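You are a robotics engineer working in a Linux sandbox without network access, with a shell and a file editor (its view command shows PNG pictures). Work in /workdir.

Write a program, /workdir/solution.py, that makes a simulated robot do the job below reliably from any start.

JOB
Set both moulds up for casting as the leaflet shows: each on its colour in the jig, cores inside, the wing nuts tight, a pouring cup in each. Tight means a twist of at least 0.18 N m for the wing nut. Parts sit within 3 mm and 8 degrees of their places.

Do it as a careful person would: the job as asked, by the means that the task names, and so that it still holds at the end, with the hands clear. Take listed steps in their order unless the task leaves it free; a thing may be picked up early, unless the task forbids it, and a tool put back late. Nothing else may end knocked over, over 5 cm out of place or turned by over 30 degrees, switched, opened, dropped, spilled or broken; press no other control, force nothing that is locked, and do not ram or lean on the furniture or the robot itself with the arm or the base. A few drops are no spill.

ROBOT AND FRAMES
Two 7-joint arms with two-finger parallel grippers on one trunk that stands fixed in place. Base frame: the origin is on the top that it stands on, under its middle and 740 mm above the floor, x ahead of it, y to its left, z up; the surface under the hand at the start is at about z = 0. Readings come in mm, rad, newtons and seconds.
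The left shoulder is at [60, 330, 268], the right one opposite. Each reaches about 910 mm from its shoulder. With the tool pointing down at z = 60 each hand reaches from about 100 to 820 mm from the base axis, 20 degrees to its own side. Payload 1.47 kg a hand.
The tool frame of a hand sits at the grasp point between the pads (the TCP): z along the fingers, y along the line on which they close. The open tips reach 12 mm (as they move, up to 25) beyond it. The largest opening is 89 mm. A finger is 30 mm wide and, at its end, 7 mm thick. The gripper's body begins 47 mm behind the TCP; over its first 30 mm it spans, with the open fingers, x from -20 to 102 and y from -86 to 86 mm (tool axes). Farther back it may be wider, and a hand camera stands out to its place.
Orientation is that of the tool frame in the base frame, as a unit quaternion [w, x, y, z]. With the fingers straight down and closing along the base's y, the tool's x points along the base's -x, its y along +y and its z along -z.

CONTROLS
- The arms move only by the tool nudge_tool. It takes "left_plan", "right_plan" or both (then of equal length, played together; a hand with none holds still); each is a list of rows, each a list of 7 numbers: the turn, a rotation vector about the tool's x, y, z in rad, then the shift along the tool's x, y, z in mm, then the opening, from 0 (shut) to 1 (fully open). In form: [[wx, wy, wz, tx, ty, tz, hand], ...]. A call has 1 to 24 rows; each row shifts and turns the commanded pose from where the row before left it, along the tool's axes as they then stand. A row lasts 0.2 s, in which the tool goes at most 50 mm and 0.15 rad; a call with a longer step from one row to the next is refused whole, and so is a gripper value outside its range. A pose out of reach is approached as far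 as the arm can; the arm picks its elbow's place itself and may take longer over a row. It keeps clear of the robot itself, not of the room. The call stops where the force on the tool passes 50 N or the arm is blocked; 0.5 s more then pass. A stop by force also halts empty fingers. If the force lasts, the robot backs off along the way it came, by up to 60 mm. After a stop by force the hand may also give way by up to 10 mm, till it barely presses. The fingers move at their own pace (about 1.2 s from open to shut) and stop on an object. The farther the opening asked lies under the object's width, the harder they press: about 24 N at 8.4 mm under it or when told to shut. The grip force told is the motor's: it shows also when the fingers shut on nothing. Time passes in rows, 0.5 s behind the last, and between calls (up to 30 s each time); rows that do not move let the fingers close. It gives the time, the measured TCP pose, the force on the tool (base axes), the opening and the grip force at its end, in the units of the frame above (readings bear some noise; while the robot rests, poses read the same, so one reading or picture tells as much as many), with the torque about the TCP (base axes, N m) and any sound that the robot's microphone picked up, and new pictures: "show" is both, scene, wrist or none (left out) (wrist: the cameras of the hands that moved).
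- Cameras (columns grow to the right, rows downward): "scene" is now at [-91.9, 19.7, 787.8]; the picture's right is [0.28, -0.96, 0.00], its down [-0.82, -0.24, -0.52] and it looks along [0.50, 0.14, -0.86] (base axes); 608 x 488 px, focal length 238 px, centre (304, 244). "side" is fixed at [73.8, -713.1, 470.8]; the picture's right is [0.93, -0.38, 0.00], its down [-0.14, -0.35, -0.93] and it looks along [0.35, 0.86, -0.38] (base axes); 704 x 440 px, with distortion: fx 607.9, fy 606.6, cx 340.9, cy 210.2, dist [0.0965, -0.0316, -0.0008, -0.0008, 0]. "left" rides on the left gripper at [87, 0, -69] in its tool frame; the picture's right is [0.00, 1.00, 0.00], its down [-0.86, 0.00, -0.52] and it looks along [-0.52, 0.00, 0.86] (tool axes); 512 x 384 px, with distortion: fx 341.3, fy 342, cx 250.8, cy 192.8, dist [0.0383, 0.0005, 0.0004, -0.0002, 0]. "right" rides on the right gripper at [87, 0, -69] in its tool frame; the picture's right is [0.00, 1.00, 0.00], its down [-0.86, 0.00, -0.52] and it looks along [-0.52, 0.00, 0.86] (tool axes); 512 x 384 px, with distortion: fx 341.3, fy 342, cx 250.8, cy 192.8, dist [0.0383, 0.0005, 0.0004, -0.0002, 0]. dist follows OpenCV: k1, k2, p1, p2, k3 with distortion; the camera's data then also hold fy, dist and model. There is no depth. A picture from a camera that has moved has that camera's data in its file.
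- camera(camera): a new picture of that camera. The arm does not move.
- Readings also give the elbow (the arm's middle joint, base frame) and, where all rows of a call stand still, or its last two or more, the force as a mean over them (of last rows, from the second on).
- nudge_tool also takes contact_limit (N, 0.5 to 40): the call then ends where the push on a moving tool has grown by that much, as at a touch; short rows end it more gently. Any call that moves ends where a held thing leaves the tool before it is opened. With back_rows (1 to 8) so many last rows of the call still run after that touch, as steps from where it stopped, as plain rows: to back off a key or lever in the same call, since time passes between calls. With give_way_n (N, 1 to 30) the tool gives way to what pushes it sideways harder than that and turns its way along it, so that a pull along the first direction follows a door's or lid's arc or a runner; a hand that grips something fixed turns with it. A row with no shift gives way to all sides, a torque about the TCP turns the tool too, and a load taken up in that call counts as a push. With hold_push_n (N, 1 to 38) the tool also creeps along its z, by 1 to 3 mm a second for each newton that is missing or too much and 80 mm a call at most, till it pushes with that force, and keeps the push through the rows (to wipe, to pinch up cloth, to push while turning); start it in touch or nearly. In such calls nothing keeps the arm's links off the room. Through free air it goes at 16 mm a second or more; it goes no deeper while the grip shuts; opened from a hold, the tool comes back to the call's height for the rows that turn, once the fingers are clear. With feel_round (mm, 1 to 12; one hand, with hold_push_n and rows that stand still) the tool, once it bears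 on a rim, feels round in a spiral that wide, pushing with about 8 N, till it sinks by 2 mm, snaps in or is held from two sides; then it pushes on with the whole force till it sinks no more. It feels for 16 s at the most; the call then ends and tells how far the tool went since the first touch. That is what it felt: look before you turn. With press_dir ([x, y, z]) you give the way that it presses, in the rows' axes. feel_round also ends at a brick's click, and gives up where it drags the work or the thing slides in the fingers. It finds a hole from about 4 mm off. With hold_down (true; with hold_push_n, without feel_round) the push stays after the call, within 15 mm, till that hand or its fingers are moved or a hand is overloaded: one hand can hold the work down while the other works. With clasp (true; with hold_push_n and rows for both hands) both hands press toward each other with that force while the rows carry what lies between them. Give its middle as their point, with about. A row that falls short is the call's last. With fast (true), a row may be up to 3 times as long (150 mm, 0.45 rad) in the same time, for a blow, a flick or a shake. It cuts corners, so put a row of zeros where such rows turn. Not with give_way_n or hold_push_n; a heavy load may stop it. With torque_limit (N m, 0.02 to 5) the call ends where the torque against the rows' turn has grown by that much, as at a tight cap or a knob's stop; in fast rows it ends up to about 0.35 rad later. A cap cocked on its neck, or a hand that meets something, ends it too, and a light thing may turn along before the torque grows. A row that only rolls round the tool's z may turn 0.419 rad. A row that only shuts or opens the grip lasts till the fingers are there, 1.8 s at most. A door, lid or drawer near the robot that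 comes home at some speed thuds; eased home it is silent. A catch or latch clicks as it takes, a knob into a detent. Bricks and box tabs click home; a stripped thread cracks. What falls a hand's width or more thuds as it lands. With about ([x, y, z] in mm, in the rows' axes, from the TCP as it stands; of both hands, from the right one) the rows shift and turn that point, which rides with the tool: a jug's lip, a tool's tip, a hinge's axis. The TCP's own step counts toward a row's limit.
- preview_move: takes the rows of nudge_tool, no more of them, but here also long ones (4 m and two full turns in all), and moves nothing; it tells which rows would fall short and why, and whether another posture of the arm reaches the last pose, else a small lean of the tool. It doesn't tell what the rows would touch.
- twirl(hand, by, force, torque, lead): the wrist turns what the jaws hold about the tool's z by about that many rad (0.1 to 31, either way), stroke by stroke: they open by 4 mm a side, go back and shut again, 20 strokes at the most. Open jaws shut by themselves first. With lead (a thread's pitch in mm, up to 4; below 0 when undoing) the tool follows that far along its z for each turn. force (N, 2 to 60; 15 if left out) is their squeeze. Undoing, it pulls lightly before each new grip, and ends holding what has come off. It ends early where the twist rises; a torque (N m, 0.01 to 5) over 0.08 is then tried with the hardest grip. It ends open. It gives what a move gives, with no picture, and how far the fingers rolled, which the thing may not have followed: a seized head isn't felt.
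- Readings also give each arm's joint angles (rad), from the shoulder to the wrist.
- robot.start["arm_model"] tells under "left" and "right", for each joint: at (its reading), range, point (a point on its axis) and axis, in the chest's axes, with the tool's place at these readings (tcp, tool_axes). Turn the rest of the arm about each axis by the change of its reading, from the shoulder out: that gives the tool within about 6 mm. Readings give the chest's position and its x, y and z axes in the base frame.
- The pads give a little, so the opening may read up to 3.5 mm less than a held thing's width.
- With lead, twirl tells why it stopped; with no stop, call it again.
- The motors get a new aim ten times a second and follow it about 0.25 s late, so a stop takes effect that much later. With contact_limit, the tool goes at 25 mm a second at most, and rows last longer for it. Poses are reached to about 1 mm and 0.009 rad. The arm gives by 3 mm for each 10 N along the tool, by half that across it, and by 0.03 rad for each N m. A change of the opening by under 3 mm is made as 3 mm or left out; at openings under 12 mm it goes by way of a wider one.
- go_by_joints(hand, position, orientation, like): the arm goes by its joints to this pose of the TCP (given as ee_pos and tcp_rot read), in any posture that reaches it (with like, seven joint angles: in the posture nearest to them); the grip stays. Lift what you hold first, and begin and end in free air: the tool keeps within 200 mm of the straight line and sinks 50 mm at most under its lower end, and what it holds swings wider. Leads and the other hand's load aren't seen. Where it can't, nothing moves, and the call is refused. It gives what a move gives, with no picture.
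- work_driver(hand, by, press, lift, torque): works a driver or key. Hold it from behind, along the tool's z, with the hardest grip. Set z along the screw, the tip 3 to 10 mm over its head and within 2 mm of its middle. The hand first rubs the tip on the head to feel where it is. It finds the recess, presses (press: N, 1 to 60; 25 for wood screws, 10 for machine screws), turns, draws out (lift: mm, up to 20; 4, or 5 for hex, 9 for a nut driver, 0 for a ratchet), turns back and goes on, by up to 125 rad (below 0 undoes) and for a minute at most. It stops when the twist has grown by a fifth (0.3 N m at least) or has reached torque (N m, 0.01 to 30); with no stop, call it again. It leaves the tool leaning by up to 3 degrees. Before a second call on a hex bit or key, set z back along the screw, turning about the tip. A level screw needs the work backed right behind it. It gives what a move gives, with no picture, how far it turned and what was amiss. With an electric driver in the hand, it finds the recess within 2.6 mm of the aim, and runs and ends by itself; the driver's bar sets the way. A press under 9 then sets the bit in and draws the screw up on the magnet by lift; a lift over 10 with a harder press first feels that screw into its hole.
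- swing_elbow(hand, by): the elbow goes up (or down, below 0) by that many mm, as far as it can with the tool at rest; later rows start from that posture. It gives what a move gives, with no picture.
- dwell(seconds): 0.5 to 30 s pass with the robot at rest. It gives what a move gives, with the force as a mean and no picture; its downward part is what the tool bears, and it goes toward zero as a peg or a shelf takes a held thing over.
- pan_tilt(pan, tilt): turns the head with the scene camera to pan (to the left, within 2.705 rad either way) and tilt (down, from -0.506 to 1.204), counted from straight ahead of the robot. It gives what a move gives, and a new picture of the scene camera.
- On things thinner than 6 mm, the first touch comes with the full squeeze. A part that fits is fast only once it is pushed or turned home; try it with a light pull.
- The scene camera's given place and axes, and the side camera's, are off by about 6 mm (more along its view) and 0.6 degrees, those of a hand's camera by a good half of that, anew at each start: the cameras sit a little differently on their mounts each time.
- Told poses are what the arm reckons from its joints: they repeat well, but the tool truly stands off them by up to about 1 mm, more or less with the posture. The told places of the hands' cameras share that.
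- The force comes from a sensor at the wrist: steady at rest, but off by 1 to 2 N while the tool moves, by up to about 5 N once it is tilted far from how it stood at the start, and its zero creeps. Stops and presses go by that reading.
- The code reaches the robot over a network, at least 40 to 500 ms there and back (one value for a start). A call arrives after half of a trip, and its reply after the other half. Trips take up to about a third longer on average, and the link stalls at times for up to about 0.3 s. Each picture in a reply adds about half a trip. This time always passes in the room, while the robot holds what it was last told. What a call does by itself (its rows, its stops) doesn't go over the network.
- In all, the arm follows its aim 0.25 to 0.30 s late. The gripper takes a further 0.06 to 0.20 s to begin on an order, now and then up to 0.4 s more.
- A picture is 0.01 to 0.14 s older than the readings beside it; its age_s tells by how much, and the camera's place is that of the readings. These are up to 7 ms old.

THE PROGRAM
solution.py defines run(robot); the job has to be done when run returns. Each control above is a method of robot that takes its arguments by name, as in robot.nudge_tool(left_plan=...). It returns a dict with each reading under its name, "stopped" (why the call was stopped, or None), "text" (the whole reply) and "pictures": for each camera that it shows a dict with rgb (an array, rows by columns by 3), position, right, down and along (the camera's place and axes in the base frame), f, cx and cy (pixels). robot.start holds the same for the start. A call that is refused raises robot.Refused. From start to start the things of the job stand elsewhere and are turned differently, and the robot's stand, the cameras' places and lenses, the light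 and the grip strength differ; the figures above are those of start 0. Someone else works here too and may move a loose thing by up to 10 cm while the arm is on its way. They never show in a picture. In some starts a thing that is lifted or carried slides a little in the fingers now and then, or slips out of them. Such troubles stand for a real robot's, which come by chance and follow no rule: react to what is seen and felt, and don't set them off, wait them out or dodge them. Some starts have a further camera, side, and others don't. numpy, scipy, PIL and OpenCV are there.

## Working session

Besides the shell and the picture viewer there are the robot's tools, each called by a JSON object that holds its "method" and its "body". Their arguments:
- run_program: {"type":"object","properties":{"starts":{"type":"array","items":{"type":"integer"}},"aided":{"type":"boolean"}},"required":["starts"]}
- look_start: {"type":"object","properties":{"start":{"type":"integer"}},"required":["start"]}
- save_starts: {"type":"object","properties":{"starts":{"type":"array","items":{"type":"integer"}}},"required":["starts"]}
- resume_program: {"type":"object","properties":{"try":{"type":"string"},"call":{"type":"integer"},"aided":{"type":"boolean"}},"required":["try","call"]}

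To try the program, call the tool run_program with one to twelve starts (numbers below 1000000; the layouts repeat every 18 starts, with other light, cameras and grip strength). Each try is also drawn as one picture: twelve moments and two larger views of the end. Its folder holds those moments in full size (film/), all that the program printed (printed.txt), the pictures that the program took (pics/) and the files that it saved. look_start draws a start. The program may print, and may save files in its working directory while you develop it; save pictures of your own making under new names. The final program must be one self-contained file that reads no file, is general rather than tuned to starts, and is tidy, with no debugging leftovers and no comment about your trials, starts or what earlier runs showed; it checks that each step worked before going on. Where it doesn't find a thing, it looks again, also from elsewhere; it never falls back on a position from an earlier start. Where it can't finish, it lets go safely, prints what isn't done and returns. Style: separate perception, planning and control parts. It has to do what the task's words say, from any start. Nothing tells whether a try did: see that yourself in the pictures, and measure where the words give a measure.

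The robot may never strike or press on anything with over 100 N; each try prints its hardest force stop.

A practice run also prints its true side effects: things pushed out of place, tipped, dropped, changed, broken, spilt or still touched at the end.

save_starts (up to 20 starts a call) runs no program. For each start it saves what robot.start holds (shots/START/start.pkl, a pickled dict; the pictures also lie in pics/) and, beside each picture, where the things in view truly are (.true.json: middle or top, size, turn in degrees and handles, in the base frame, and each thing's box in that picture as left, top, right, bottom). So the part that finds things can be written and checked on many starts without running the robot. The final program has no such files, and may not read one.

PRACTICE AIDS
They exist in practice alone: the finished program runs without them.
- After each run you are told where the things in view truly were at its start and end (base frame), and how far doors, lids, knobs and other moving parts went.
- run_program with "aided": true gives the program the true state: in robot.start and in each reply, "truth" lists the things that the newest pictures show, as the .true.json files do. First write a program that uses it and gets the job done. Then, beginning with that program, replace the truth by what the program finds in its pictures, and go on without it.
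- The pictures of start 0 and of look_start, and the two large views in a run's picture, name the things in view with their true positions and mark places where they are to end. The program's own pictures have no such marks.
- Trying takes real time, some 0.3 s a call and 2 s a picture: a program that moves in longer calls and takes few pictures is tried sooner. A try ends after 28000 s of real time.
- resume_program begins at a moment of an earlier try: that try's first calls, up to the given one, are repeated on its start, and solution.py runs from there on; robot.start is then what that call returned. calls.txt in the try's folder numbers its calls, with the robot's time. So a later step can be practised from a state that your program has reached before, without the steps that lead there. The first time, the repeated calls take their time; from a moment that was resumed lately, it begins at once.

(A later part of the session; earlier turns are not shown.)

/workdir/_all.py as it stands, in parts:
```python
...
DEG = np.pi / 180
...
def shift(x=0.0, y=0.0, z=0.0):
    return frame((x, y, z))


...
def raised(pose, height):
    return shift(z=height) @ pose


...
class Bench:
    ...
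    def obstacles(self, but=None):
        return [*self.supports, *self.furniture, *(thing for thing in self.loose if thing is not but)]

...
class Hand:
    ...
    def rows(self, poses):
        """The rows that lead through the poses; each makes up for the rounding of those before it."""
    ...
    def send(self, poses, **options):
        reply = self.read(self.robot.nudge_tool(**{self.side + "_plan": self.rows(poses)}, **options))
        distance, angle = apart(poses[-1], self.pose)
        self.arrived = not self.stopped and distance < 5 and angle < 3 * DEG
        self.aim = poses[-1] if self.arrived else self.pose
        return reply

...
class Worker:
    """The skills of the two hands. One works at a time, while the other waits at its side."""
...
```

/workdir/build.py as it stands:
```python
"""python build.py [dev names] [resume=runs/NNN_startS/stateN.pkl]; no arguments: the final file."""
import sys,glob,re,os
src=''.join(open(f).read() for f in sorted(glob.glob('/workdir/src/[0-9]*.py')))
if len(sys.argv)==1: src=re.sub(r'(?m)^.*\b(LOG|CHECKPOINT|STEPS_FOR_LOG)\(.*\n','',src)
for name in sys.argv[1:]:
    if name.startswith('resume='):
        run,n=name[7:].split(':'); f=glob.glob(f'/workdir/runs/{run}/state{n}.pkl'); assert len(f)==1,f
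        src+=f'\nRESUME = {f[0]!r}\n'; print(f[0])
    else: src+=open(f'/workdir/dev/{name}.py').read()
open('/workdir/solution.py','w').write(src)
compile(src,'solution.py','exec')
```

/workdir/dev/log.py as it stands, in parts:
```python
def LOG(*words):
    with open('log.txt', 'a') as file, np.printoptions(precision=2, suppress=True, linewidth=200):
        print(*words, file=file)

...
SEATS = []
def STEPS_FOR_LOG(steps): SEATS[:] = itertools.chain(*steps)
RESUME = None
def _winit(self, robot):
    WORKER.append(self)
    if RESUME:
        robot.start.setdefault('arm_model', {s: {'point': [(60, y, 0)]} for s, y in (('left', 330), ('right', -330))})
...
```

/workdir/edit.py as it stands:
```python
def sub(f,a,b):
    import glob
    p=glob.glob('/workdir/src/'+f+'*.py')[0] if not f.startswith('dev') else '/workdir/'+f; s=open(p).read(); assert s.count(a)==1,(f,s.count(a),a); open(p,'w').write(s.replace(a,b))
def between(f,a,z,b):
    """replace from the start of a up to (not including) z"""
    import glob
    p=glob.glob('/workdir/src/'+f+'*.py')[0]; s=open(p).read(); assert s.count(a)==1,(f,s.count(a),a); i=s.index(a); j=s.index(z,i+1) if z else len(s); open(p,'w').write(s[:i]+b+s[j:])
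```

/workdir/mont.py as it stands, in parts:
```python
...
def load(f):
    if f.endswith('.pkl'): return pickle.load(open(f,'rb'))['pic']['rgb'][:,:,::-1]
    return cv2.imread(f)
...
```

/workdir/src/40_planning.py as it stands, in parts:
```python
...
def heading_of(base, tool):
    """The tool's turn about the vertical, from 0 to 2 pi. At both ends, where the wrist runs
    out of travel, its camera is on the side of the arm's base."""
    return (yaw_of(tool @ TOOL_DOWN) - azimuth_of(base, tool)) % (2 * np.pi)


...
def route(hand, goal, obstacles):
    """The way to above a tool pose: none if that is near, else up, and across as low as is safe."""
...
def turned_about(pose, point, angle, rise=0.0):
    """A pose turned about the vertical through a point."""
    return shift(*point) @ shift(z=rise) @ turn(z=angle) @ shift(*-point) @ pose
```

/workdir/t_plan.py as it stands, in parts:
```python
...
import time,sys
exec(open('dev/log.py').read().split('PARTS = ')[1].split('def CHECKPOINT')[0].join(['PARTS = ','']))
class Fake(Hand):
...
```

```bash
cd /workdir && ./lg 026 200 | grep -v 'stroke\|twist\|  jig\|seated\|lead' | head -130
```

```text
== 026_start1
@146 t=322 SEAT review
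@148 t=324 SEAT small brass core
  confirm small brass core [470.84  35.59   6.9 ] moved [-0.46 -0.69 -0.  ] lean 90 ratio 0.72 col 0.81 [41, 49]
  confirm small brass core [470.98  35.87   6.89] moved [ 0.14  0.29 -0.  ] lean 90 ratio 0.79 col 0.78 [115, 115]
  pick left [461.36  35.47  29.63] pitch 130 w 13.8 open 31.8 22.8 head 219 180 cost 14.0 1.6 1.7
  gripped 13.7 err [-0.2  -0.33  0.15] [-0.6  0.1  0.6]
  held [ 0.35  1.04 -0.51] [-0.14 -3.52  0.02] ratio 0.6 40 [41, 39, 40, 39, 42]
  put down [394.76 168.91  16.54] 90 True
@168 t=395 SEAT small brass core
  confirm small brass core [395.14 168.28  15.9 ] moved [ 0.38 -0.63 -0.  ] lean 90 ratio 0.56 col 0.74 [32, 34]
SETBACK the small brass core has to be taken in another way
@174 t=430 SEAT small brass core
  confirm small brass core [396.17 169.23  15.9 ] moved [1.03 0.95 0.  ] lean 90 ratio 0.45 col 0.72 [18, 20]
  confirm small brass core [396.41 169.76  15.9 ] moved [ 0.25  0.53 -0.  ] lean 90 ratio 0.45 col 0.7 [57, 57]
  pick right [407.24 164.63  38.38] pitch -60 w 13.8 open 31.8 22.8 head 280 104 cost 8.0 4.5 3.9
  gripped 13.7 err [-0.07  0.06 -0.53] [-0.5 -2.2 -0.8]
  held [ 1.72  0.56 -0.04] [-0.06  1.37  0.02] ratio 0.75 67 [53, 60, 50, 38, 66]
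  put down [ 414.55 -210.61   20.42] 19 True
@201 t=525 SEAT small brass core
  confirm small brass core [ 415.79 -212.74   18.5 ] moved [-0.3   0.53  0.  ] lean 0 ratio 1.02 col 0.56 [90, 90]
  confirm small brass core [ 415.7  -212.78   18.51] moved [-0.09 -0.04  0.01] lean 0 ratio 0.99 col 0.63 [194, 194]
  pick right [ 415.7  -212.78   43.48] pitch 0 w 13.8 open 31.8 22.8 head 160 239 cost 1.4 0.0 1.2
  gripped 14.5 err [-0.3   0.52  0.49] [ 0.6 -0.9  0.1]
  held [-0.08 -0.04 -0.15] [ 3.09  0.43 -0.09] ratio 0.74 70 [70, 69, 70, 70, 70]
  insert off [0.06 0.47] height 5.33 [ 0.9 -1.6  0.9] True
  held [-0.2   0.12  0.05] [-0.47 -0.04 -0.16] ratio 0.77 73 [74, 73, 73, 73, 74]
  insert off [ 0.54 -0.06] height -1.48 [ 1.  -0.6  0.8] False
@229 t=586 SEAT large brass core
  confirm large brass core [ 420.04 -361.18   18.5 ] moved [-0.19  0.35  0.  ] lean 0 ratio 0.98 col 0.4 [156, 157]
  confirm large brass core [ 420.1  -361.39   18.53] moved [ 0.06 -0.21  0.02] lean 0 ratio 0.96 col 0.54 [331, 340]
  pick right [ 420.1  -361.39   43.44] pitch 0 w 23.8 open 41.8 32.8 head 206 173 cost 1.4 0.1 0.7
  gripped 23.5 err [-0.05  0.02 -0.25] [ 0.6 -0.6  0. ]
  held [ 0.01  0.59 -0.53] [ 0.43  0.27 -0.01] ratio 0.82 152 [153, 152, 87, 153, 152]
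  insert off [0.41 0.22] height 4.77 [ 0.3 -1.2 -0.8] True
  held [ 0.04  0.05 -0.15] [0.   0.   0.07] ratio 0.81 148 [148, 149, 99, 148, 98]
  insert off [0.17 0.11] height -0.7 [ 0.8 -1.7  0.5] False
@259 t=646 SEAT review
@261 t=649 SEAT upper green mould half
  no reach left [215.43 306.84  39.89] 185 [-0.  0. -1.] 10 row 10: joint 2, 4 at its end (1 is at the shoulder); short 
  no reach left [211.55 307.11  41.05] 185 [ 0.17 -0.01 -0.98] 10 row 9: joint 2, 4 at its end (1 is at the shoulder); short b
  confirm upper green mould half [215.2  306.6   19.08] moved [-0.22 -0.24  0.08] lean 0 ratio 0.67 col 0.99 [282, 282]
  no reach left [215.22 306.6   39.96] 184 [-0. -0. -1.] 3 row 3: joint 2, 4 at its end (1 is at the shoulder); short b
  no reach left [211.34 306.89  41.13] 184 [ 0.17 -0.01 -0.98] 3 row 2: joint 2, 4 at its end (1 is at the shoulder); short b
  confirm upper green mould half [215.22 306.63  19.24] moved [0.01 0.03 0.16] lean 0 ratio 0.59 col 0.99 [577, 568]
  pick left [219.1  306.34  41.29] pitch -10 w 48 open 66 57.0 head 184 236 cost 1.0 0.3 0.3
  gripped 46.4 err [ 0.17  0.11 -0.12] [-0.6  1.3  1.1]
  held [1.81 0.76 5.24] [-0.09  3.45  0.33] ratio 0.7 -48 [332, 332, 332, 332, 80]
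  held [0.16 0.21 0.05] [-0.09 -0.04  0.05] ratio 0.71 339 [339, 339, 339, 11, 339]
  insert off [ 0.2  -0.39] height -0.52 [-0.9  1.2  1.4] True
@294 t=697 SEAT upper pink mould half
  confirm upper pink mould half [ 227.14 -287.46   19.  ] moved [-0.18 -1.03 -0.  ] lean 0 ratio 0.81 col 0.98 [350, 344]
  confirm upper pink mould half [ 227.09 -287.44   19.2 ] moved [-0.05  0.02  0.21] lean 0 ratio 0.78 col 0.98 [803, 803]
  pick right [ 227.11 -287.45   40.09] pitch 0 w 48 open 66 57.0 head 136 128 cost 0.0 1.1 0.2
  gripped 46.4 err [ 0.2  -0.54 -0.8 ] [ 2.  -0.9  4.3]
  held [-0.1   0.71 -0.04] [0.06 0.06 0.3 ] ratio 0.75 394 [394, 123, 45, 61, 35]
  insert off [0.39 0.04] height -0.48 [ 0.4 -3.   5.8] False
@319 t=741 SEAT review
@321 t=743 SEAT clamp bar
  confirm clamp bar [395.39 -30.06  14.04] moved [2.89 1.14 0.04] lean 0 ratio 0.74 col 0.81 [468, 468]
  confirm clamp bar [395.47 -29.98  14.18] moved [0.08 0.08 0.15] lean 0 ratio 0.7 col 0.87 [957, 956]
  pick right [395.46 -29.97  33.85] pitch 0 w 46 open 64 55.0 head 228 215 cost 0.6 0.2 0.8
  gripped 46.0 err [-0.01  0.61  0.31] [ 0.9 -1.4  0.3]
  held [ 0.09  0.61 -0.39] [-0.11 -0.02  0.2 ] ratio 0.71 433 [433, 432, 433, 432, 433]
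  insert off [0.48 0.23] height -0.34 [ 1.  -1.   2.2] False
@344 t=780 SEAT review
@344 t=780 SEAT wing nut
  confirm wing nut [ 203.42 -447.73    7.57] moved [ 0.01 -1.52 -0.01] lean 98 ratio 0.54 col 0.93 [81, 81]
  confirm wing nut [ 203.76 -447.83    7.57] moved [ 0.34 -0.1   0.  ] lean 98 ratio 0.55 col 0.9 [131, 133]
  pick right [ 190.51 -465.01   26.  ] pitch -40 w 38 open 56 47.0 head 278 170 cost 8.0 4.1 0.9
  gripped 38.0 err [ 0.07 -0.36 -0.03] [-0.4  1.4  0.8]
  held [-0.2   0.31  0.64] [ 0.49  1.8  -1.55] ratio 0.56 99 [100, 100, 70, 98, 100]
  put down [ 233.19 -389.91   19.58] 0 True
@365 t=825 SEAT wing nut
  confirm wing nut [ 234.04 -390.04   19.5 ] moved [ 0.85 -0.09 -0.  ] lean 0 ratio 0.61 col 0.99 [99, 48]
  confirm wing nut [ 234.13 -390.17   19.48] moved [ 0.09 -0.13 -0.01] lean 0 ratio 0.63 col 0.96 [228, 228]
  pick right [ 234.13 -390.17   36.23] pitch 0 w 17.4 open 35.4 26.4 head 247 178 cost 0.0 1.8 0.3
  gripped 16.8 err [0.19 0.19 0.04] [ 0.7 -0.9 -0.1]
  held [-0.72  0.59  0.34] [ 0.38 -0.23  1.07] ratio 0.6 123 [122, 115, 120, 115, 120]
  insert off [ 0.51 -0.24] height -0.54 [ 0.5 -2.3  2.5] False
  started 0.8553711210198713 [-1.9 -4.9  5.4] 0.04 None
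@450 t=982 SEAT wing nut
SETBACK neither hand has a way to take the wing nut
@451 t=991 SEAT wing nut
  found [('wing nut', 362, -340, 17, 100, 9)]
SETBACK neither hand has a way to take the wing nut
@457 t=1011 SEAT wing nut
  found [('wing nut', 359, -342, 17, 98, 3)]
SETBACK neither hand has a way to take the wing nut
@463 t=1028 SEAT wing nut
  found [('wing nut', 359, -342, 17, 98, 1)]
  found [('wing nut', 359, -342, 17, 98, 1)]
  found [('wing nut', 144, 266, 20, 0, 19), ('wing nut', 358, 280, 16, 96, 3), ('wing nut', 359, -342, 17, 98, 1)]
  no reach left [142.62 262.57  37.4 ] 286 [ 0.07  0.16 -0.98] 11 row 9: the arm would meet the robot's body; short by 27.0 mm
  no reach left [142.62 262.57  37.4 ] 106 [ 0.07  0.16 -0.98] 11 row 10: the arm would meet the robot's body; short by 33.0 m
  no reach left [151.55 263.12  44.56] 193 [-0. -0. -1.] 11 row 10: the arm would meet the robot's body; short by 34.0 m
  no reach left [147.23 264.95  44.28] 194 [-0.16  0.07 -0.98] 11 row 11: the arm would meet the robot's body; short by 75.0 m
  no reach left [147.47 264.85  45.75] 194 [-0.16  0.07 -0.98] 11 row 11: the arm would meet the robot's body; short by 73.0 m
  no reach left [151.55 263.12  46.06] 193 [-0. -0. -1.] 11 row 10: the arm would meet the robot's body; short by 31.0 m
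  confirm wing nut [143.63 265.71  19.49] moved [-0.55 -0.53 -0.01] lean 0 ratio 0.55 col 0.46 [94, 94]
  confirm wing nut [143.51 265.86  19.54] moved [-0.12  0.15  0.05] lean 0 ratio 0.53 col 0.46 [189, 189]
  no reach left [150.95 262.9   44.61] 195 [ 0.  0. -1.] 4 row 3: the arm would meet the robot's body; short by 26.0 mm
  no reach left [150.95 262.9   46.11] 195 [ 0.  0. -1.] 4 row 3: the arm would meet the robot's body; short by 28.0 mm
  pick left [149.57 263.45  43.46] pitch -20 w 38 open 56 47.0 head 195 177 cost 3.0 0.6 0.1
  gripped 38.0 err [-0.02 -0.02  0.09] [0.  1.2 0.7]
  held [-0.41  0.61  0.31] [ 0.97 -0.11  1.35] ratio 0.54 109 [107, 106, 107, 106, 106]
  put down [374.89 168.32  20.09] 0 True
@515 t=1115 SEAT wing nut
  confirm wing nut [376.29 167.84  19.5 ] moved [ 1.42 -0.49 -0.  ] lean 0 ratio 0.63 col 0.96 [103, 103]
  confirm wing nut [376.01 167.85  19.51] moved [-0.29  0.01  0.01] lean 0 ratio 0.59 col 0.92 [200, 201]
  pick left [376.01 167.84  36.26] pitch 0 w 17.4 open 35.4 26.4 head 267 185 cost 0.0 1.3 0.8
  gripped 16.8 err [ 0.58 -0.34 -0.11] [0.  1.  0.1]
  go fell short left [ 268.13 -119.13  115.02] [ 268.2  -119.78  121.37] stopped in row 1 (left hand): the force on the tool changed by as much as was asked; the commanded pose now lies on the row's l
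SETBACK the wing nut slipped out of the fingers
@533 t=1140 SEAT wing nut
  found [('wing nut', 268, -120, 90, 1, 73), ('wing nut', 566, -249, 11, 0, 9), ('wing nut', 353, -338, 17, 98, 2), ('wing nut', 516, -249, 11, 2, 1)]
  confirm wing nut [ 270.29 -119.39   90.18] moved [2.47 0.87 0.5 ] lean 0 ratio 0.56 col 0.64 [21, 93]
  confirm wing nut [ 270.15 -119.62   89.93] moved [-0.14 -0.23 -0.25] lean 0 ratio 0.59 col 0.61 [207, 207]
  pick right [ 270.15 -119.62  103.68] pitch 0 w 17.4 open 35.4 26.4 head 160 195 cost 0.0 0.0 0.0
  gripped 17.6 err [ 0.47 -0.49 -0.09] [-0.6  1.3 -0.1]
  held [0.69 0.57 1.94] [0.57 0.22 0.65] ratio 0.54 102 [109, 109, 109, 109, 109]
  insert off [-0.27 -0.37] height 0.44 [ 0.4 -1.2 -0.1] True
  started -0.5 [-3.4 -5.1  4.8] 0.04 None
@630 t=1328 SEAT review
@630 t=1328 SEAT pouring cup
  confirm pouring cup [ 329.36 -264.78   29.51] moved [1.08 0.34 0.01] lean 0 ratio 0.77 col 0.99 [219, 221]
  confirm pouring cup [ 329.11 -264.55   29.63] moved [-0.24  0.24  0.12] lean 0 ratio 0.76 col 0.97 [470, 487]
  pick right [ 329.11 -264.56   59.17] pitch 0 w 32 open 50 41.0 head 147 182 cost 0.0 0.1 0.0
  gripped 29.2 err [0.55 0.08 0.21] [ 0.8 -0.9  0.6]
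  held [ 0.04  0.03 -1.32] [ 1.09 -1.08 -0.75] ratio 0.51 146 [145, 148, 144, 146, 146]
```

```bash
cd /workdir && python build.py log short && rm -rf src_bak4 && cp -r src src_bak4
```

```text
(no output)
```

{"method": "run_program", "body": {"starts": [43,44,47,50]}}

```text
start 43: the program ran to its end; ended at 884 s after 518 calls; force stops 0; side effects: none; picture: runs/027_start43/film.png
truly, at the start (base frame, mm): lower green mould half middle [143.0, 149.0, 22.0], turned -62.0 degrees; upper green mould half middle [165.0, 254.0, 19.0], turned -134.0 degrees; small brass core middle [412.0, 228.0, 19.0], turned -20.0 degrees; small brass core middle [385.0, 125.0, 19.0], turned -20.0 degrees; lower pink mould half middle [193.0, -197.0, 22.0], turned 28.0 degrees; upper pink mould half middle [235.0, -295.0, 19.0], turned -90.0 degrees; large brass core middle [405.0, -347.0, 19.0], turned 91.0 degrees; clamp bar middle [395.0, -30.0, 14.0], turned -90.0 degrees; pouring cup middle [368.0, 302.0, 30.0], turned -23.0 degrees; pouring cup middle [446.0, -196.0, 30.0], turned 27.0 degrees; wing nut middle [235.0, 315.0, 20.0], turned -90.0 degrees; wing nut middle [371.0, -408.0, 20.0], turned -143.0 degrees; casting leaflet middle [580.0, -30.0, 133.0], turned -90.0 degrees; casting jig middle [270.0, -30.0, 44.0], turned -90.0 degrees; black project board middle [295.0, -30.0, 11.0], turned -90.0 degrees
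truly, at the end (base frame, mm): lower green mould half middle [270.0, 6.0, 36.0], turned -90.0 degrees; upper green mould half middle [269.0, 5.0, 53.0], turned -90.0 degrees; small brass core middle [251.0, 5.0, 45.0], turned -41.0 degrees; small brass core middle [288.0, 5.0, 45.0], turned -71.0 degrees; lower pink mould half middle [269.0, -66.0, 36.0], turned -90.0 degrees; upper pink mould half middle [269.0, -66.0, 53.0], turned -90.0 degrees; large brass core middle [269.0, -66.0, 45.0], turned 150.0 degrees; clamp bar middle [269.0, -30.0, 68.0], turned -90.0 degrees; pouring cup middle [269.0, -67.0, 78.0], turned -99.0 degrees; pouring cup middle [269.0, 6.0, 78.0], turned 52.0 degrees; wing nut middle [270.0, 60.0, 84.0], turned -107.0 degrees; wing nut middle [268.0, -120.0, 84.0], turned -6.0 degrees; blue t-shirt middle [448.0, 523.0, 44.0], its own corners (two of the hem, then the upper outer ends) [[440.0, 617.0, 3.0], [466.0, 513.0, 2.0], [319.0, 604.0, 12.0], [507.0, 592.0, 1.0]], the middle of its top edge [416.0, 413.0, 5.0], 12% lying open
Setback: the right hand didn't get to the upper pink mould half.

start 44: the program ran to its end; ended at 701 s after 418 calls; force stops 0; side effects: none; picture: runs/027_start44/film.png
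truly, at the start (base frame, mm): lower green mould half middle [199.0, 39.0, 22.0], turned 65.0 degrees; upper green mould half middle [229.0, 392.0, 19.0], turned -109.0 degrees; small brass core middle [494.0, 332.0, 19.0], turned -108.0 degrees; small brass core middle [389.0, 269.0, 19.0], turned -65.0 degrees; lower pink mould half middle [285.0, -55.0, 22.0], turned -90.0 degrees; upper pink mould half middle [285.0, -145.0, 19.0], turned -90.0 degrees; large brass core middle [358.0, -217.0, 19.0], turned -162.0 degrees; clamp bar middle [445.0, 120.0, 14.0], turned -90.0 degrees; pouring cup middle [352.0, 516.0, 30.0], turned -159.0 degrees; pouring cup middle [504.0, -189.0, 30.0], turned -28.0 degrees; wing nut middle [285.0, 465.0, 20.0], turned -90.0 degrees; wing nut middle [478.0, -100.0, 20.0], turned 111.0 degrees; casting jig middle [320.0, 120.0, 44.0], turned -90.0 degrees; black project board middle [345.0, 120.0, 11.0], turned -90.0 degrees; casting leaflet middle [630.0, 120.0, 133.0], turned -90.0 degrees
truly, at the end (base frame, mm): lower green mould half middle [319.0, 153.0, 36.0], turned 89.0 degrees; upper green mould half middle [319.0, 153.0, 53.0], turned -91.0 degrees; small brass core middle [300.0, 153.0, 45.0], turned -96.0 degrees; small brass core middle [338.0, 153.0, 45.0], turned -101.0 degrees; lower pink mould half middle [317.0, 82.0, 36.0], turned -91.0 degrees; upper pink mould half middle [317.0, 82.0, 53.0], turned -91.0 degrees; large brass core middle [318.0, 82.0, 45.0], turned -102.0 degrees; clamp bar middle [318.0, 117.0, 68.0], turned -92.0 degrees; pouring cup middle [352.0, 516.0, 30.0], turned -159.0 degrees; pouring cup middle [504.0, -189.0, 30.0], turned -28.0 degrees; wing nut middle [320.0, 207.0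, 84.0], turned 97.0 degrees; wing nut middle [316.0, 27.0, 87.0], turned 48.0 degrees; blue t-shirt middle [497.0, 673.0, 44.0], its own corners (two of the hem, then the upper outer ends) [[489.0, 767.0, 3.0], [515.0, 663.0, 2.0], [368.0, 754.0, 12.0], [557.0, 742.0, 1.0]], the middle of its top edge [465.0, 563.0, 5.0], 12% lying open
Stopped: row 1 steps farther than a row can; nothing moved.
Not done: the wing nut isn't in its place.
Not done: the pouring cup isn't in its place.
Not done: the pouring cup isn't in its place.

start 47: the program ran to its end; ended at 1076 s after 579 calls; force stops 0; side effects: none; picture: runs/027_start47/film.png
truly, at the start (base frame, mm): lower green mould half middle [285.0, 95.0, 22.0], turned -90.0 degrees; upper green mould half middle [213.0, 241.0, 19.0], turned 162.0 degrees; small brass core middle [449.0, 84.0, 19.0], turned -146.0 degrees; small brass core middle [496.0, 214.0, 19.0], turned -147.0 degrees; lower pink mould half middle [285.0, -255.0, 22.0], turned -90.0 degrees; upper pink mould half middle [274.0, -405.0, 19.0], turned 70.0 degrees; large brass core middle [522.0, -282.0, 12.0], turned -89.0 degrees; clamp bar middle [445.0, -80.0, 14.0], turned -90.0 degrees; pouring cup middle [355.0, 341.0, 12.0], turned 118.0 degrees; pouring cup middle [392.0, -243.0, 30.0], turned -44.0 degrees; wing nut middle [285.0, 265.0, 20.0], turned -90.0 degrees; wing nut middle [460.0, -378.0, 20.0], turned 159.0 degrees; casting leaflet middle [630.0, -80.0, 133.0], turned -90.0 degrees; casting jig middle [320.0, -80.0, 44.0], turned -90.0 degrees; black project board middle [345.0, -80.0, 11.0], turned -90.0 degrees; blue t-shirt middle [497.0, 473.0, 44.0], its own corners (two of the hem,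 then the upper outer ends) [[489.0, 567.0, 3.0], [516.0, 463.0, 2.0], [369.0, 554.0, 12.0], [557.0, 542.0, 1.0]], the middle of its top edge [466.0, 363.0, 5.0], 12% lying open
truly, at the end (base frame, mm): lower green mould half middle [320.0, -43.0, 36.0], turned -90.0 degrees; upper green mould half middle [319.0, -42.0, 53.0], turned 90.0 degrees; small brass core middle [338.0, -42.0, 45.0], turned 174.0 degrees; small brass core middle [301.0, -43.0, 45.0], turned -166.0 degrees; lower pink mould half middle [319.0, -114.0, 36.0], turned -90.0 degrees; upper pink mould half middle [319.0, -114.0, 53.0], turned 90.0 degrees; large brass core middle [319.0, -114.0, 45.0], turned -170.0 degrees; clamp bar middle [319.0, -78.0, 68.0], turned -90.0 degrees; pouring cup middle [319.0, -114.0, 78.0], turned -49.0 degrees; pouring cup middle [319.0, -43.0, 78.0], turned 11.0 degrees; wing nut middle [320.0, 11.0, 84.0], turned 73.0 degrees; wing nut middle [318.0, -169.0, 84.0], turned -23.0 degrees; blue t-shirt middle [497.0, 473.0, 44.0], its own corners (two of the hem, then the upper outer ends) [[489.0, 567.0, 3.0], [516.0, 463.0, 2.0], [369.0, 554.0, 12.0], [557.0, 542.0, 1.0]], the middle of its top edge [466.0, 363.0, 5.0], 12% lying open

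start 50: the program ran to its end; ended at 1205 s after 634 calls; force stops 0; side effects: none; picture: runs/027_start50/film.png
truly, at the start (base frame, mm): lower green mould half middle [203.0, 224.0, 22.0], turned 109.0 degrees; upper green mould half middle [287.0, 340.0, 19.0], turned -55.0 degrees; small brass core middle [400.0, -2.0, 19.0], turned -78.0 degrees; small brass core middle [521.0, 0.0, 7.0], turned 87.0 degrees; lower pink mould half middle [240.0, -158.0, 22.0], turned -94.0 degrees; upper pink mould half middle [285.0, -245.0, 19.0], turned -90.0 degrees; large brass core middle [375.0, -300.0, 19.0], turned -112.0 degrees; clamp bar middle [445.0, 20.0, 14.0], turned -90.0 degrees; pouring cup middle [408.0, 358.0, 30.0], turned -93.0 degrees; pouring cup middle [369.0, -212.0, 30.0], turned -71.0 degrees; wing nut middle [195.0, 315.0, 20.0], turned -49.0 degrees; wing nut middle [428.0, -238.0, 20.0], turned -59.0 degrees; casting jig middle [320.0, 20.0, 44.0], turned -90.0 degrees; black project board middle [345.0, 20.0, 11.0], turned -90.0 degrees; casting leaflet middle [630.0, 20.0, 133.0], turned -90.0 degrees
truly, at the end (base frame, mm): lower green mould half middle [321.0, 57.0, 36.0], turned 90.0 degrees; upper green mould half middle [321.0, 57.0, 53.0], turned -90.0 degrees; small brass core middle [339.0, 57.0, 45.0], turned 46.0 degrees; small brass core middle [301.0, 57.0, 45.0], turned 136.0 degrees; lower pink mould half middle [320.0, -15.0, 36.0], turned -90.0 degrees; upper pink mould half middle [321.0, -15.0, 53.0], turned -90.0 degrees; large brass core middle [320.0, -16.0, 45.0], turned -100.0 degrees; clamp bar middle [320.0, 20.0, 68.0], turned -90.0 degrees; pouring cup middle [408.0, 358.0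, 30.0], turned -93.0 degrees; pouring cup middle [369.0, -212.0, 30.0], turned -71.0 degrees; wing nut middle [192.0, 317.0, 20.0], turned -50.0 degrees; wing nut middle [320.0, 110.0, 84.0], turned 2.0 degrees; blue t-shirt middle [497.0, 573.0, 44.0], its own corners (two of the hem, then the upper outer ends) [[489.0, 667.0, 3.0], [515.0, 563.0, 2.0], [369.0, 654.0, 12.0], [557.0, 642.0, 1.0]], the middle of its top edge [466.0, 463.0, 5.0], 12% lying open
Setback: the right hand didn't get to the jig.
Setback: the right hand didn't get to the jig.
Setback: the right hand didn't get to the jig.
Setback: the right hand didn't get to the jig.
Setback: the right hand didn't get to the jig.
Setback: the right hand didn't get to the jig.
Setback: the right hand didn't get to the jig.
Stopped: one step keeps going wrong.
Not done: the wing nut isn't in its place.
Not done: the pouring cup isn't in its place.
Not done: the pouring cup isn't in its place.
```

```bash
cd /workdir; ./lg 027_start44 220 | tail -32; ./lg 027_start50 260 | grep -v 'stroke\|twist\|  jig\|seated\|lead' | tail -62 | head -40; ./lg 027_start43 260 | grep -B8 -A3 SETBACK
```

```text
    twist 0.06 16.0 129
    twist 0.06 16.0 127
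    twist 0.11 16.0 125
    twist 0.12 16.0 123
    twist 0.12 16.0 121
    twist 0.11 16.0 119
    twist 0.09 16.0 117
    twist 0.12 16.0 115
    twist 0.15 16.0 113
    twist 0.18 16.0 111
    twist 0.21 16.0 109
    twist 0.28 16.0 107
    twist 0.24 16.0 105
    twist 0.33 16.5 103
    twist 0.39 16.5 101
@360 t=613 SEAT wing nut
  confirm wing nut [477.81 -99.45  19.5 ] moved [-0.14  0.52  0.  ] lean 0 ratio 0.7 col 0.86 [122, 122]
  confirm wing nut [477.8  -99.27  19.52] moved [-0.01  0.18  0.02] lean 0 ratio 0.6 col 0.75 [240, 240]
  pick left [477.8  -99.27  36.27] pitch 0 w 17.4 open 35.4 26.4 head 157 169 cost 0.0 2.4 0.0
  gripped 16.8 err [-0.02  0.2  -0.18] [-0.6 -0.1  0.6]
  held [-0.5   0.5   0.21] [-1.34  0.14 -0.17] ratio 0.6 127 [127, 127, 126, 127, 125]
  jig [ 1.01 -0.57 -0.36] 0.68
  insert off [ 0.5  -0.09] height -0.1 [-0.3  2.7  5.7] False
  started 1.2024693867601428 [0.  4.9 5. ] 0.01 None
   stroke 4.85 [ 1.41  1.06 -0.01] [2.4 4.  0.4] 0.0 16.5 False
   stroke 4.23 [ 1.91  1.56 -0.28] [4.5 5.7 0.8] 0.01 16.5 False
   stroke 3.6 [2.31 2.06 0.54] [7.2 8.7 0.8] 0.0 16.5 False
   stroke 2.98 [2.01 1.46 0.67] [9.3 9.  0.9] 0.02 16.0 False
Stopped: row 1 steps farther than a row can; nothing moved.
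Not done: the wing nut isn't in its place.
Not done: the pouring cup isn't in its place.
Not done: the pouring cup isn't in its place.
  pick right [193.62 315.85  36.26] pitch 0 w 17.4 open 35.4 26.4 head 232 165 cost 0.0 4.3 0.0
  gripped 17.1 err [-0.06 -0.17  0.22] [-1.1  0.  -0.7]
  go fell short right [320.51 -70.95 114.97] [200.83 292.29 122.24] None [ 0.9   0.77  0.64  1.38 -0.48  1.14 -0.69]
  held [-0.43  0.25  0.51] [-0.06 -0.65 -1.21] ratio 0.6 122 [121, 121, 121, 104, 120]
  go fell short right [320.23 -71.02 115.24] [201.73 291.54 121.32] None [ 0.9   0.77  0.64  1.38 -0.48  1.14 -0.69]
  held [-0.27 -0.05  0.24] [-0.03 -0.04 -0.03] ratio 0.59 118 [118, 118, 118, 117, 72]
  go fell short right [320.09 -70.76 115.48] [201.73 291.65 121.38] None [ 0.9   0.77  0.64  1.38 -0.48  1.14 -0.69]
  held [-0.02 -0.03  0.02] [ 0.01 -0.    0.03] ratio 0.59 117 [117, 117, 116, 116, 100]
SETBACK the right hand didn't get to the jig
  held [ 0.24 -0.04 -0.15] [-0.36 -0.02  0.65] ratio 0.54 102 [101, 101, 102, 101, 101]
  put down [193.31 316.6   19.08] 0 True
@551 t=1078 SEAT wing nut
  confirm wing nut [193.41 316.51  19.5 ] moved [ 0.13 -0.12 -0.  ] lean 0 ratio 0.56 col 0.56 [87, 87]
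  confirm wing nut [193.39 316.6   19.49] moved [-0.03  0.09 -0.01] lean 0 ratio 0.53 col 0.36 [181, 181]
  pick right [193.39 316.6   36.24] pitch 0 w 17.4 open 35.4 26.4 head 232 165 cost 0.0 4.3 0.0
  gripped 17.1 err [-0.8  -0.16  0.42] [-0.8  0.1 -0.6]
  go fell short right [321.67 -71.24 115.02] [201.49 290.89 120.82] None [ 0.92  0.77  0.62  1.38 -0.46  1.14 -0.7 ]
  held [-0.47  0.18  0.23] [ 0.13 -0.99 -1.05] ratio 0.58 113 [113, 113, 114, 114, 46]
  go fell short right [320.8  -71.49 114.68] [201.5  291.46 120.9 ] None [ 0.92  0.77  0.62  1.38 -0.46  1.14 -0.7 ]
  held [-0.14 -0.02  0.1 ] [-0.05 -0.01  0.01] ratio 0.59 117 [117, 117, 117, 117, 116]
  go fell short right [320.72 -71.31 114.76] [201.5  291.51 120.9 ] None [ 0.92  0.77  0.62  1.38 -0.46  1.14 -0.7 ]
  held [-0.08  0.01  0.07] [-0.   -0.02 -0.06] ratio 0.58 115 [115, 115, 112, 114, 114]
SETBACK the right hand didn't get to the jig
  held [ 0.13  0.14 -0.15] [-0.64  0.02  0.2 ] ratio 0.54 102 [101, 104, 105, 104, 79]
  put down [193.37 317.19  19.34] 0 True
@577 t=1116 SEAT wing nut
  confirm wing nut [192.58 316.86  19.5 ] moved [-0.83 -0.34 -0.  ] lean 0 ratio 0.56 col 0.56 [85, 86]
  confirm wing nut [192.61 317.06  19.49] moved [ 0.03  0.2  -0.01] lean 0 ratio 0.54 col 0.39 [176, 176]
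  pick right [192.61 317.07  36.24] pitch 0 w 17.4 open 35.4 26.4 head 232 165 cost 0.0 4.3 0.0
  gripped 17.1 err [-0.53  0.23  0.36] [-1.1  0.6 -0.9]
  go fell short right [321.24 -70.83 114.88] [200.53 293.91 120.78] None [ 0.91  0.78  0.64  1.37 -0.48  1.14 -0.69]
  held [-0.65  0.22 -0.02] [-0.5  -0.43 -0.58] ratio 0.6 122 [121, 121, 121, 122, 122]
  go fell short right [320.49 -70.74 114.49] [200.46 293.98 120.77] None [ 0.91  0.78  0.64  1.38 -0.48  1.14 -0.69]
  held [-0.07  0.02  0.07] [-0.04 -0.05 -0.  ] ratio 0.59 118 [118, 118, 118, 118, 103]
  go fell short right [320.44 -70.76 114.58] [200.46 294.   120.9 ] None [ 0.91  0.78  0.64  1.38 -0.48  1.14 -0.69]
  held [-0.   -0.01  0.03] [ 0.05  0.03 -0.06] ratio 0.6 120 [120, 120, 120, 119, 105]
SETBACK the right hand didn't get to the jig
  held [ 0.17 -0.12 -0.08] [ 0.13 -0.02 -0.1 ] ratio 0.57 110 [111, 110, 110, 111, 97]
  put down [192.78 316.93  19.72] 0 True
@602 t=1155 SEAT wing nut
  held [ 0.2  -0.16 -0.28] [0.05 0.   0.18] ratio 0.73 324 [324, 64, 324, 87, 323]
  jig [-0.43 -0.86  0.55] 0.62
  insert off [-0.02 -0.52] height -0.74 [-0.6  1.   3.1] False
  jig [-0.39 -1.07  0.67] 0.67
  seated [ 0.24 -0.57 -0.12] [-0.14 -0.08  0.22] 0.72 0.98
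@225 t=418 SEAT upper pink mould half
  confirm upper pink mould half [ 234.98 -294.27   19.06] moved [0.41 0.65 0.06] lean 0 ratio 0.77 col 0.99 [340, 340]
  go fell short right [ 234.99 -294.27   58.54] [ 234.44 -294.6   101.43] None [-0.07 -1.11  0.41  3.16  0.41  1.1  -0.08]
SETBACK the right hand didn't get to the upper pink mould half
@235 t=434 SEAT upper pink mould half
  no reach right [ 231.11 -294.28   41.11] 168 [ 0.17  0.   -0.98] 3 row 3: joint 2, 4 at its end (1 is at the shoulder); short b
  confirm upper pink mould half [ 234.92 -294.74   19.07] moved [-0.06 -0.47  0.01] lean 0 ratio 0.75 col 0.99 [340, 340]
```

```bash
cd /workdir && ./lg 027_start44 220 | grep -A24 'SEAT wing nut' | head -26; tail -12 runs/027_start44/calls.txt | cut -c1-400; grep -n '^56[0-4]' runs/027_start50/calls.txt | cut -c1-500; ./lg 027_start50 260 | grep 'no reach' | head -20
```

```text
@266 t=459 SEAT wing nut
  confirm wing nut [284.07 465.22  19.5 ] moved [-0.05 -0.73 -0.  ] lean 0 ratio 0.64 col 0.92 [108, 108]
  confirm wing nut [283.94 465.09  19.47] moved [-0.13 -0.13 -0.03] lean 0 ratio 0.67 col 0.94 [248, 248]
  pick left [283.93 465.09  36.22] pitch 0 w 17.4 open 35.4 26.4 head 59 174 cost 0.0 1.9 0.0
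  gripped 16.8 err [-0.19  0.09 -0.21] [0.  0.1 0.6]
  held [-0.21  0.16 -0.29] [0.55 0.14 0.66] ratio 0.6 141 [141, 141, 142, 88, 141]
  jig [ 0.15 -0.37 -0.12] 0.57
  insert off [-0.29  0.01] height 0.09 [-2.5  1.1  5.6] False
  started 1.5871175285245727 [-2.6  1.4  5.9] 0.01 None
   stroke 4.85 [-0.42 -0.04 -0.09] [-3.5  0.   1.5] 0.01 16.5 False
   stroke 4.23 [-0.12  0.06  0.03] [-2.9 -0.4  1.7] 0.01 16.5 False
   stroke 3.6 [-0.12  0.36 -0.24] [-0.7  3.9  0.8] 0.01 16.5 False
   stroke 2.98 [-0.32  0.16 -0.02] [-0.1 -0.3  0.5] 0.01 16.5 False
   stroke 2.35 [-0.12  0.26  0.41] [-0.1  0.   0.3] -0.01 16.5 False
   stroke 1.73 [ 0.08  0.26 -0.27] [-0.4  0.2  0.8] -0.01 16.5 False
   stroke 1.1 [-0.12  0.06  0.86] [-0.4  0.   0.5] 0.0 16.5 False
   stroke 0.48 [ 0.08  0.06 -0.02] [-1.6  3.3  1. ] 0.01 16.5 False
   stroke -0.15 [-0.02 -0.44  0.26] [-0.8 -0.2  1.2] -0.09 16.0 True
    twist 0.05 16.0 131
    twist 0.06 16.0 129
    twist 0.06 16.0 127
    twist 0.11 16.0 125
    twist 0.12 16.0 123
    twist 0.12 16.0 121
    twist 0.11 16.0 119
--
406 686.2 s nudge_tool
407 687.0 s nudge_tool
408 687.8 s nudge_tool
409 690.0 s nudge_tool
410 691.6 s nudge_tool
411 693.1 s nudge_tool
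412 694.2 s nudge_tool
413 695.6 s nudge_tool
414 698.1 s go_by_joints
415 699.7 s nudge_tool
416 700.5 s nudge_tool
417 701.3 s go_by_joints
560:560 1086.8 s nudge_tool
561:561 1089.4 s nudge_tool
562:562 1091.0 s nudge_tool
563:563 1092.7 s nudge_tool
564:564 1094.3 s nudge_tool
  no reach left [196.15 314.95  36.25] 136 [-0.  0. -1.] 10 row 10: joint 2, 4 at its end (1 is at the shoulder); short 
  no reach left [196.15 314.95  36.25] 316 [ 0. -0. -1.] 12 row 12: joint 4, 7 at its end (1 is at the shoulder); short 
  no reach left [194.63 315.45  36.25] 137 [-0.  0. -1.] 10 row 10: joint 2, 4 at its end (1 is at the shoulder); short 
  no reach left [194.63 315.45  36.25] 317 [ 0. -0. -1.] 12 row 12: joint 4, 7 at its end (1 is at the shoulder); short 
```

```bash
cd /workdir && for r in 027_start43 027_start47 026_start1 027_start50; do echo $r; grep 'stroke\|started' runs/$r/log.txt | cut -c1-100 | awk 'NR<=26' ; done | head -100
```

```text
027_start43
  started 0.6414171450319373 [0.4 2.  4.6] 0.02 None
   stroke 4.85 [1.2  0.77 0.52] [2.2 2.4 0.2] 0.01 15.9 False
   stroke 4.23 [ 1.    0.27 -0.06] [ 2.4 -0.2 -0.1] 0.02 16.5 False
   stroke 3.6 [ 0.7   0.47 -0.03] [1.1 2.6 0. ] 0.02 16.5 False
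   stroke 2.98 [ 0.3   0.17 -0.01] [-1.1 -0.1  0. ] 0.01 16.5 False
   stroke 2.35 [1.   0.37 0.02] [0.6 2.3 0.9] 0.01 15.9 False
   stroke 1.73 [0.8  0.57 0.34] [1.9 2.5 0.5] 0.01 15.9 False
   stroke 1.1 [0.8  0.77 0.27] [ 2.2  0.5 -0.1] -0.01 15.9 False
   stroke 0.48 [ 0.7   0.57 -0.01] [2.3 0.2 0.1] 0.0 15.9 False
   stroke -0.15 [0.6  0.37 0.17] [0.3 0.3 0.7] -0.06 16.5 True
  started 0.8149821691308148 [0.9 1.3 4.5] 0.02 None
   stroke 4.85 [ 0.53 -0.15  0.31] [ 3.4 -0.5  0.6] 0.01 16.5 False
   stroke 4.23 [ 0.93 -0.35  0.74] [ 5.  -0.8  1.4] 0.02 15.9 False
   stroke 3.6 [ 0.83 -0.75 -0.04] [ 5.4 -1.9  1.4] 0.02 16.5 False
   stroke 2.98 [ 0.43 -0.45  0.29] [ 7.3 -3.   0.6] 0.03 15.9 False
   stroke 2.35 [ 0.73 -0.65  0.21] [ 6.8 -5.5  1.6] 0.03 16.5 False
   stroke 1.73 [-0.07 -0.45  0.64] [ 7.2 -5.2  1.7] 0.01 15.9 False
   stroke 1.1 [-0.27 -0.35 -0.24] [ 4.2 -5.1  2.5] 0.02 16.5 False
   stroke 0.48 [-0.57 -0.65  0.09] [ 4.1 -7.5  3.5] 0.02 16.5 False
   stroke -0.15 [-1.27  0.55 -0.14] [-0.5  0.   0.5] -0.06 16.5 True
027_start47
  started 1.0986704263475104 [-1.8  0.9  3.1] 0.03 None
   stroke 4.85 [0.2  0.27 0.17] [-0.5 -0.3 -0.1] 0.02 16.4 False
   stroke 4.23 [ 0.   -0.03 -0.1 ] [-0.5 -0.2 -0.4] 0.03 16.4 False
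   stroke 3.6 [-0.1   0.07 -0.58] [-0.8 -0.3 -0.1] 0.01 16.4 False
   stroke 2.98 [-0.1   0.07  0.15] [-1.  -0.2 -0.1] 0.01 16.4 False
   stroke 2.35 [ 0.1   0.37 -0.03] [-1.   0.3 -0.3] 0.04 16.4 False
   stroke 1.73 [ 0.4   0.17 -0.5 ] [-1.  -0.1 -0.1] -0.02 16.4 False
   stroke 1.1 [ 0.3   0.37 -0.18] [-1.   0.3 -0.2] 0.01 16.4 False
   stroke 0.48 [0.3  0.27 0.05] [-1.2  0.6  0.3] 0.0 16.4 False
   stroke -0.15 [ 0.   -0.13  0.82] [-1.2  0.1  0.3] -0.07 16.0 True
  started 0.5974808529617093 [-3.1 -2.4  6.7] 0.03 None
   stroke 4.85 [ 0.48 -0.39 -0.05] [-0.7 -0.3  0.4] 0.01 16.4 False
   stroke 4.23 [ 0.28 -0.29 -0.02] [-0.7 -0.1  0.3] 0.01 16.4 False
   stroke 3.6 [ 0.08 -0.59  0.3 ] [ 2.1 -3.2  0.2] 0.02 16.4 False
   stroke 2.98 [ 0.48 -0.89 -0.07] [ 1.8 -3.8  0.4] 0.01 16.8 False
   stroke 2.35 [ 0.58 -1.09  0.45] [ 4.4 -6.5  0.3] 0.02 16.4 False
   stroke 1.73 [ 0.08 -1.09  0.18] [ 4.4 -6.5  0.1] 0.02 16.8 False
   stroke 1.1 [-0.02 -1.49  0.2 ] [  1.4 -11.3   2.5] 0.03 16.4 False
   stroke 0.48 [-0.42 -1.29 -0.47] [  1.6 -10.8   2.4] 0.03 16.8 False
   stroke -0.15 [ 0.48  0.41 -0.1 ] [-1.5 -0.8  0.2] -0.12 16.8 True
026_start1
  started 0.8553711210198713 [-1.9 -4.9  5.4] 0.04 None
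   stroke 4.85 [ 0.15 -0.52 -0.15] [ 0.4 -4.3  0.8] 0.05 16.4 False
   stroke 4.23 [ 0.15 -0.12  0.08] [ 0.4 -1.9  0. ] 0.03 16.4 False
   stroke 3.6 [ 0.05 -0.32 -0.3 ] [ 0.6 -1.3 -0.3] 0.04 16.4 False
   stroke 2.98 [-0.15 -0.22 -0.27] [ 0.9 -1.8  0.6] 0.04 16.4 False
   stroke 2.35 [-0.25  0.08  0.05] [-1.2 -1.8  0.1] 0.01 16.4 False
   stroke 1.73 [-0.25 -0.02  0.38] [ 1.2 -1.4  0. ] 0.04 16.4 False
   stroke 1.1 [-0.05  0.08  0.3 ] [ 0.5 -1.  -0.3] 0.02 16.4 False
   stroke 0.48 [ 0.15 -0.02  0.33] [ 0.8 -1.  -0.1] -0.02 16.4 False
   stroke -0.15 [ 0.15 -0.02  0.7 ] [ 1.2 -1.3  0.4] -0.04 16.4 True
  started -0.5 [-3.4 -5.1  4.8] 0.04 None
   stroke 4.85 [-0.44 -0.72 -0.24] [-2.1 -3.1  1.6] 0.04 16.8 False
   stroke 4.23 [ 0.06 -0.52 -0.22] [-2.9 -5.6  3.5] 0.05 16.8 False
   stroke 3.6 [ 0.46 -1.12 -0.09] [-0.4 -6.7  2.4] 0.05 16.8 False
   stroke 2.98 [ 0.96 -1.52 -0.37] [ 4.  -9.1 -0.1] 0.06 16.8 False
   stroke 2.35 [ 0.56 -1.62 -0.44] [  4.6 -10.9   0. ] 0.06 16.8 False
   stroke 1.73 [ 0.06 -1.22  0.48] [  3.5 -13.5   0.8] 0.06 16.4 False
   stroke 1.1 [-0.44 -0.52 -0.19] [  1.1 -12.2   2.3] 0.04 16.8 False
   stroke 0.48 [-0.24 -0.32 -0.17] [  1.  -12.3   2. ] 0.05 16.4 False
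   stroke -0.15 [0.16 0.68 0.11] [-0.2 -2.1  0.7] -0.03 16.4 True
027_start50
  started 1.2400640654986859 [-2.8 -2.5  6. ] 0.0 None
   stroke 4.85 [-0.7  -0.    0.25] [-2.3  0.5 -0.3] -0.03 16.4 False
   stroke 4.23 [-0.   -0.1  -0.33] [-1.3 -0.1 -0.3] -0.03 16.8 False
   stroke 3.6 [ 0.2 -0.2  0.2] [-1.4 -0.6 -0.4] 0.0 16.8 False
   stroke 2.98 [-0.   -0.4  -0.48] [-0.9  0.5 -0.2] -0.05 16.8 False
   stroke 2.35 [-0.2   0.1  -0.25] [-1.3  0.  -0.3] -0.01 16.8 False
   stroke 1.73 [-0.3   0.3   0.47] [-1.2  0.7 -0.5] -0.02 16.4 False
   stroke 1.1 [-0.4  0.4 -0.2] [-3.5 -0.3  0. ] 0.02 16.8 False
   stroke 0.48 [-0.3   0.4  -0.38] [-3.4 -0.7  0.2] 0.0 16.8 False
   stroke -0.15 [0.2 0.1 1.2] [-0.8 -0.2  0.1] -0.09 16.1 True
```

```bash
cd /workdir && cat > dev/probe.py <<'E'

_go = Worker.go
def _go2(self, goal, gently=False):
    hand = self.hand
    if not hand.held: return _go(self, goal, gently)
    poses = route(hand, goal, self.bench.obstacles())
    for p in poses[:8]: LOG(p[:3, 3], round(heading_of(hand.base, p) / DEG))
    LOG(self.robot.preview_move(right_plan=hand.rows(poses[:24]))['text'][:1500])
    hand.send(poses[:24], show='scene'); LOG(hand.last['text'][:900])
    for name, ps in (('up', [raised(hand.aim, 100)]), ('x', [shift(60, 0, 0) @ hand.aim]), ('y', [shift(0, -60, 0) @ hand.aim]), ('turn', [turned_about(hand.aim, hand.aim[:3, 3], -0.5)])):
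        LOG(name, self.robot.preview_move(right_plan=hand.rows(ps))['text'][:300])
    raise SystemExit
Worker.go = _go2
E
python build.py log short probe resume=027_start50:551
```

```text
/workdir/runs/027_start50/state551.pkl
```

{"method": "resume_program", "body": {"try": "027_start50", "call": 551}}

```text
start 50: the program ran to its end; ended at 1552 s after 261 calls; force stops 0; side effects: none; picture: runs/028_start50/film.png
truly, at the start (base frame, mm): lower green mould half middle [203.0, 224.0, 22.0], turned 109.0 degrees; upper green mould half middle [287.0, 340.0, 19.0], turned -55.0 degrees; small brass core middle [400.0, -2.0, 19.0], turned -78.0 degrees; small brass core middle [521.0, 0.0, 7.0], turned 87.0 degrees; lower pink mould half middle [240.0, -158.0, 22.0], turned -94.0 degrees; upper pink mould half middle [285.0, -245.0, 19.0], turned -90.0 degrees; large brass core middle [375.0, -300.0, 19.0], turned -112.0 degrees; clamp bar middle [445.0, 20.0, 14.0], turned -90.0 degrees; pouring cup middle [408.0, 358.0, 30.0], turned -93.0 degrees; pouring cup middle [369.0, -212.0, 30.0], turned -71.0 degrees; wing nut middle [195.0, 315.0, 20.0], turned -49.0 degrees; wing nut middle [428.0, -238.0, 20.0], turned -59.0 degrees; casting jig middle [320.0, 20.0, 44.0], turned -90.0 degrees; black project board middle [345.0, 20.0, 11.0], turned -90.0 degrees; casting leaflet middle [630.0, 20.0, 133.0], turned -90.0 degrees
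truly, at the end (base frame, mm): lower green mould half middle [321.0, 57.0, 36.0], turned 90.0 degrees; upper green mould half middle [321.0, 57.0, 53.0], turned -90.0 degrees; small brass core middle [339.0, 57.0, 45.0], turned 46.0 degrees; small brass core middle [301.0, 57.0, 45.0], turned 136.0 degrees; lower pink mould half middle [320.0, -15.0, 36.0], turned -90.0 degrees; upper pink mould half middle [321.0, -15.0, 53.0], turned -90.0 degrees; large brass core middle [320.0, -16.0, 45.0], turned -100.0 degrees; clamp bar middle [320.0, 20.0, 68.0], turned -90.0 degrees; pouring cup middle [408.0, 358.0, 30.0], turned -93.0 degrees; pouring cup middle [369.0, -212.0, 30.0], turned -71.0 degrees; wing nut middle [193.0, 317.0, 20.0], turned -49.0 degrees; wing nut middle [320.0, 110.0, 84.0], turned 2.0 degrees; blue t-shirt middle [497.0, 573.0, 44.0], its own corners (two of the hem, then the upper outer ends) [[489.0, 667.0, 3.0], [515.0, 563.0, 2.0], [369.0, 654.0, 12.0], [557.0, 642.0, 1.0]], the middle of its top edge [466.0, 463.0, 5.0], 12% lying open
Setback: no lower green mould half is to be seen.
Setback: no lower green mould half is to be seen.
Setback: no lower green mould half is to be seen.
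Setback: no lower green mould half is to be seen.
Setback: no lower green mould half is to be seen.
Setback: no lower green mould half is to be seen.
Setback: no lower green mould half is to be seen.
Stopped: one step keeps going wrong.
Not done: the lower green mould half isn't in its place.
Not done: the lower pink mould half isn't in its place.
Not done: the wing nut isn't in its place.
Not done: the pouring cup isn't in its place.
Not done: the pouring cup isn't in its place.
```

```bash
cd /workdir && python - <<'E'
from edit import *
sub('dev/log.py',"def STEPS_FOR_LOG(steps): SEATS[:] = itertools.chain(*steps)","""def STEPS_FOR_LOG(steps):
    SEATS[:] = itertools.chain(*steps)
    if RESUME:
        placed = pickle.load(open(RESUME, 'rb'))['placed']
        while len(steps) > 1 and all(SEATS.index(s) in placed for s in steps[0]): steps.pop(0)""")
E
python build.py log short probe resume=027_start50:551
```

```text
/workdir/runs/027_start50/state551.pkl
```

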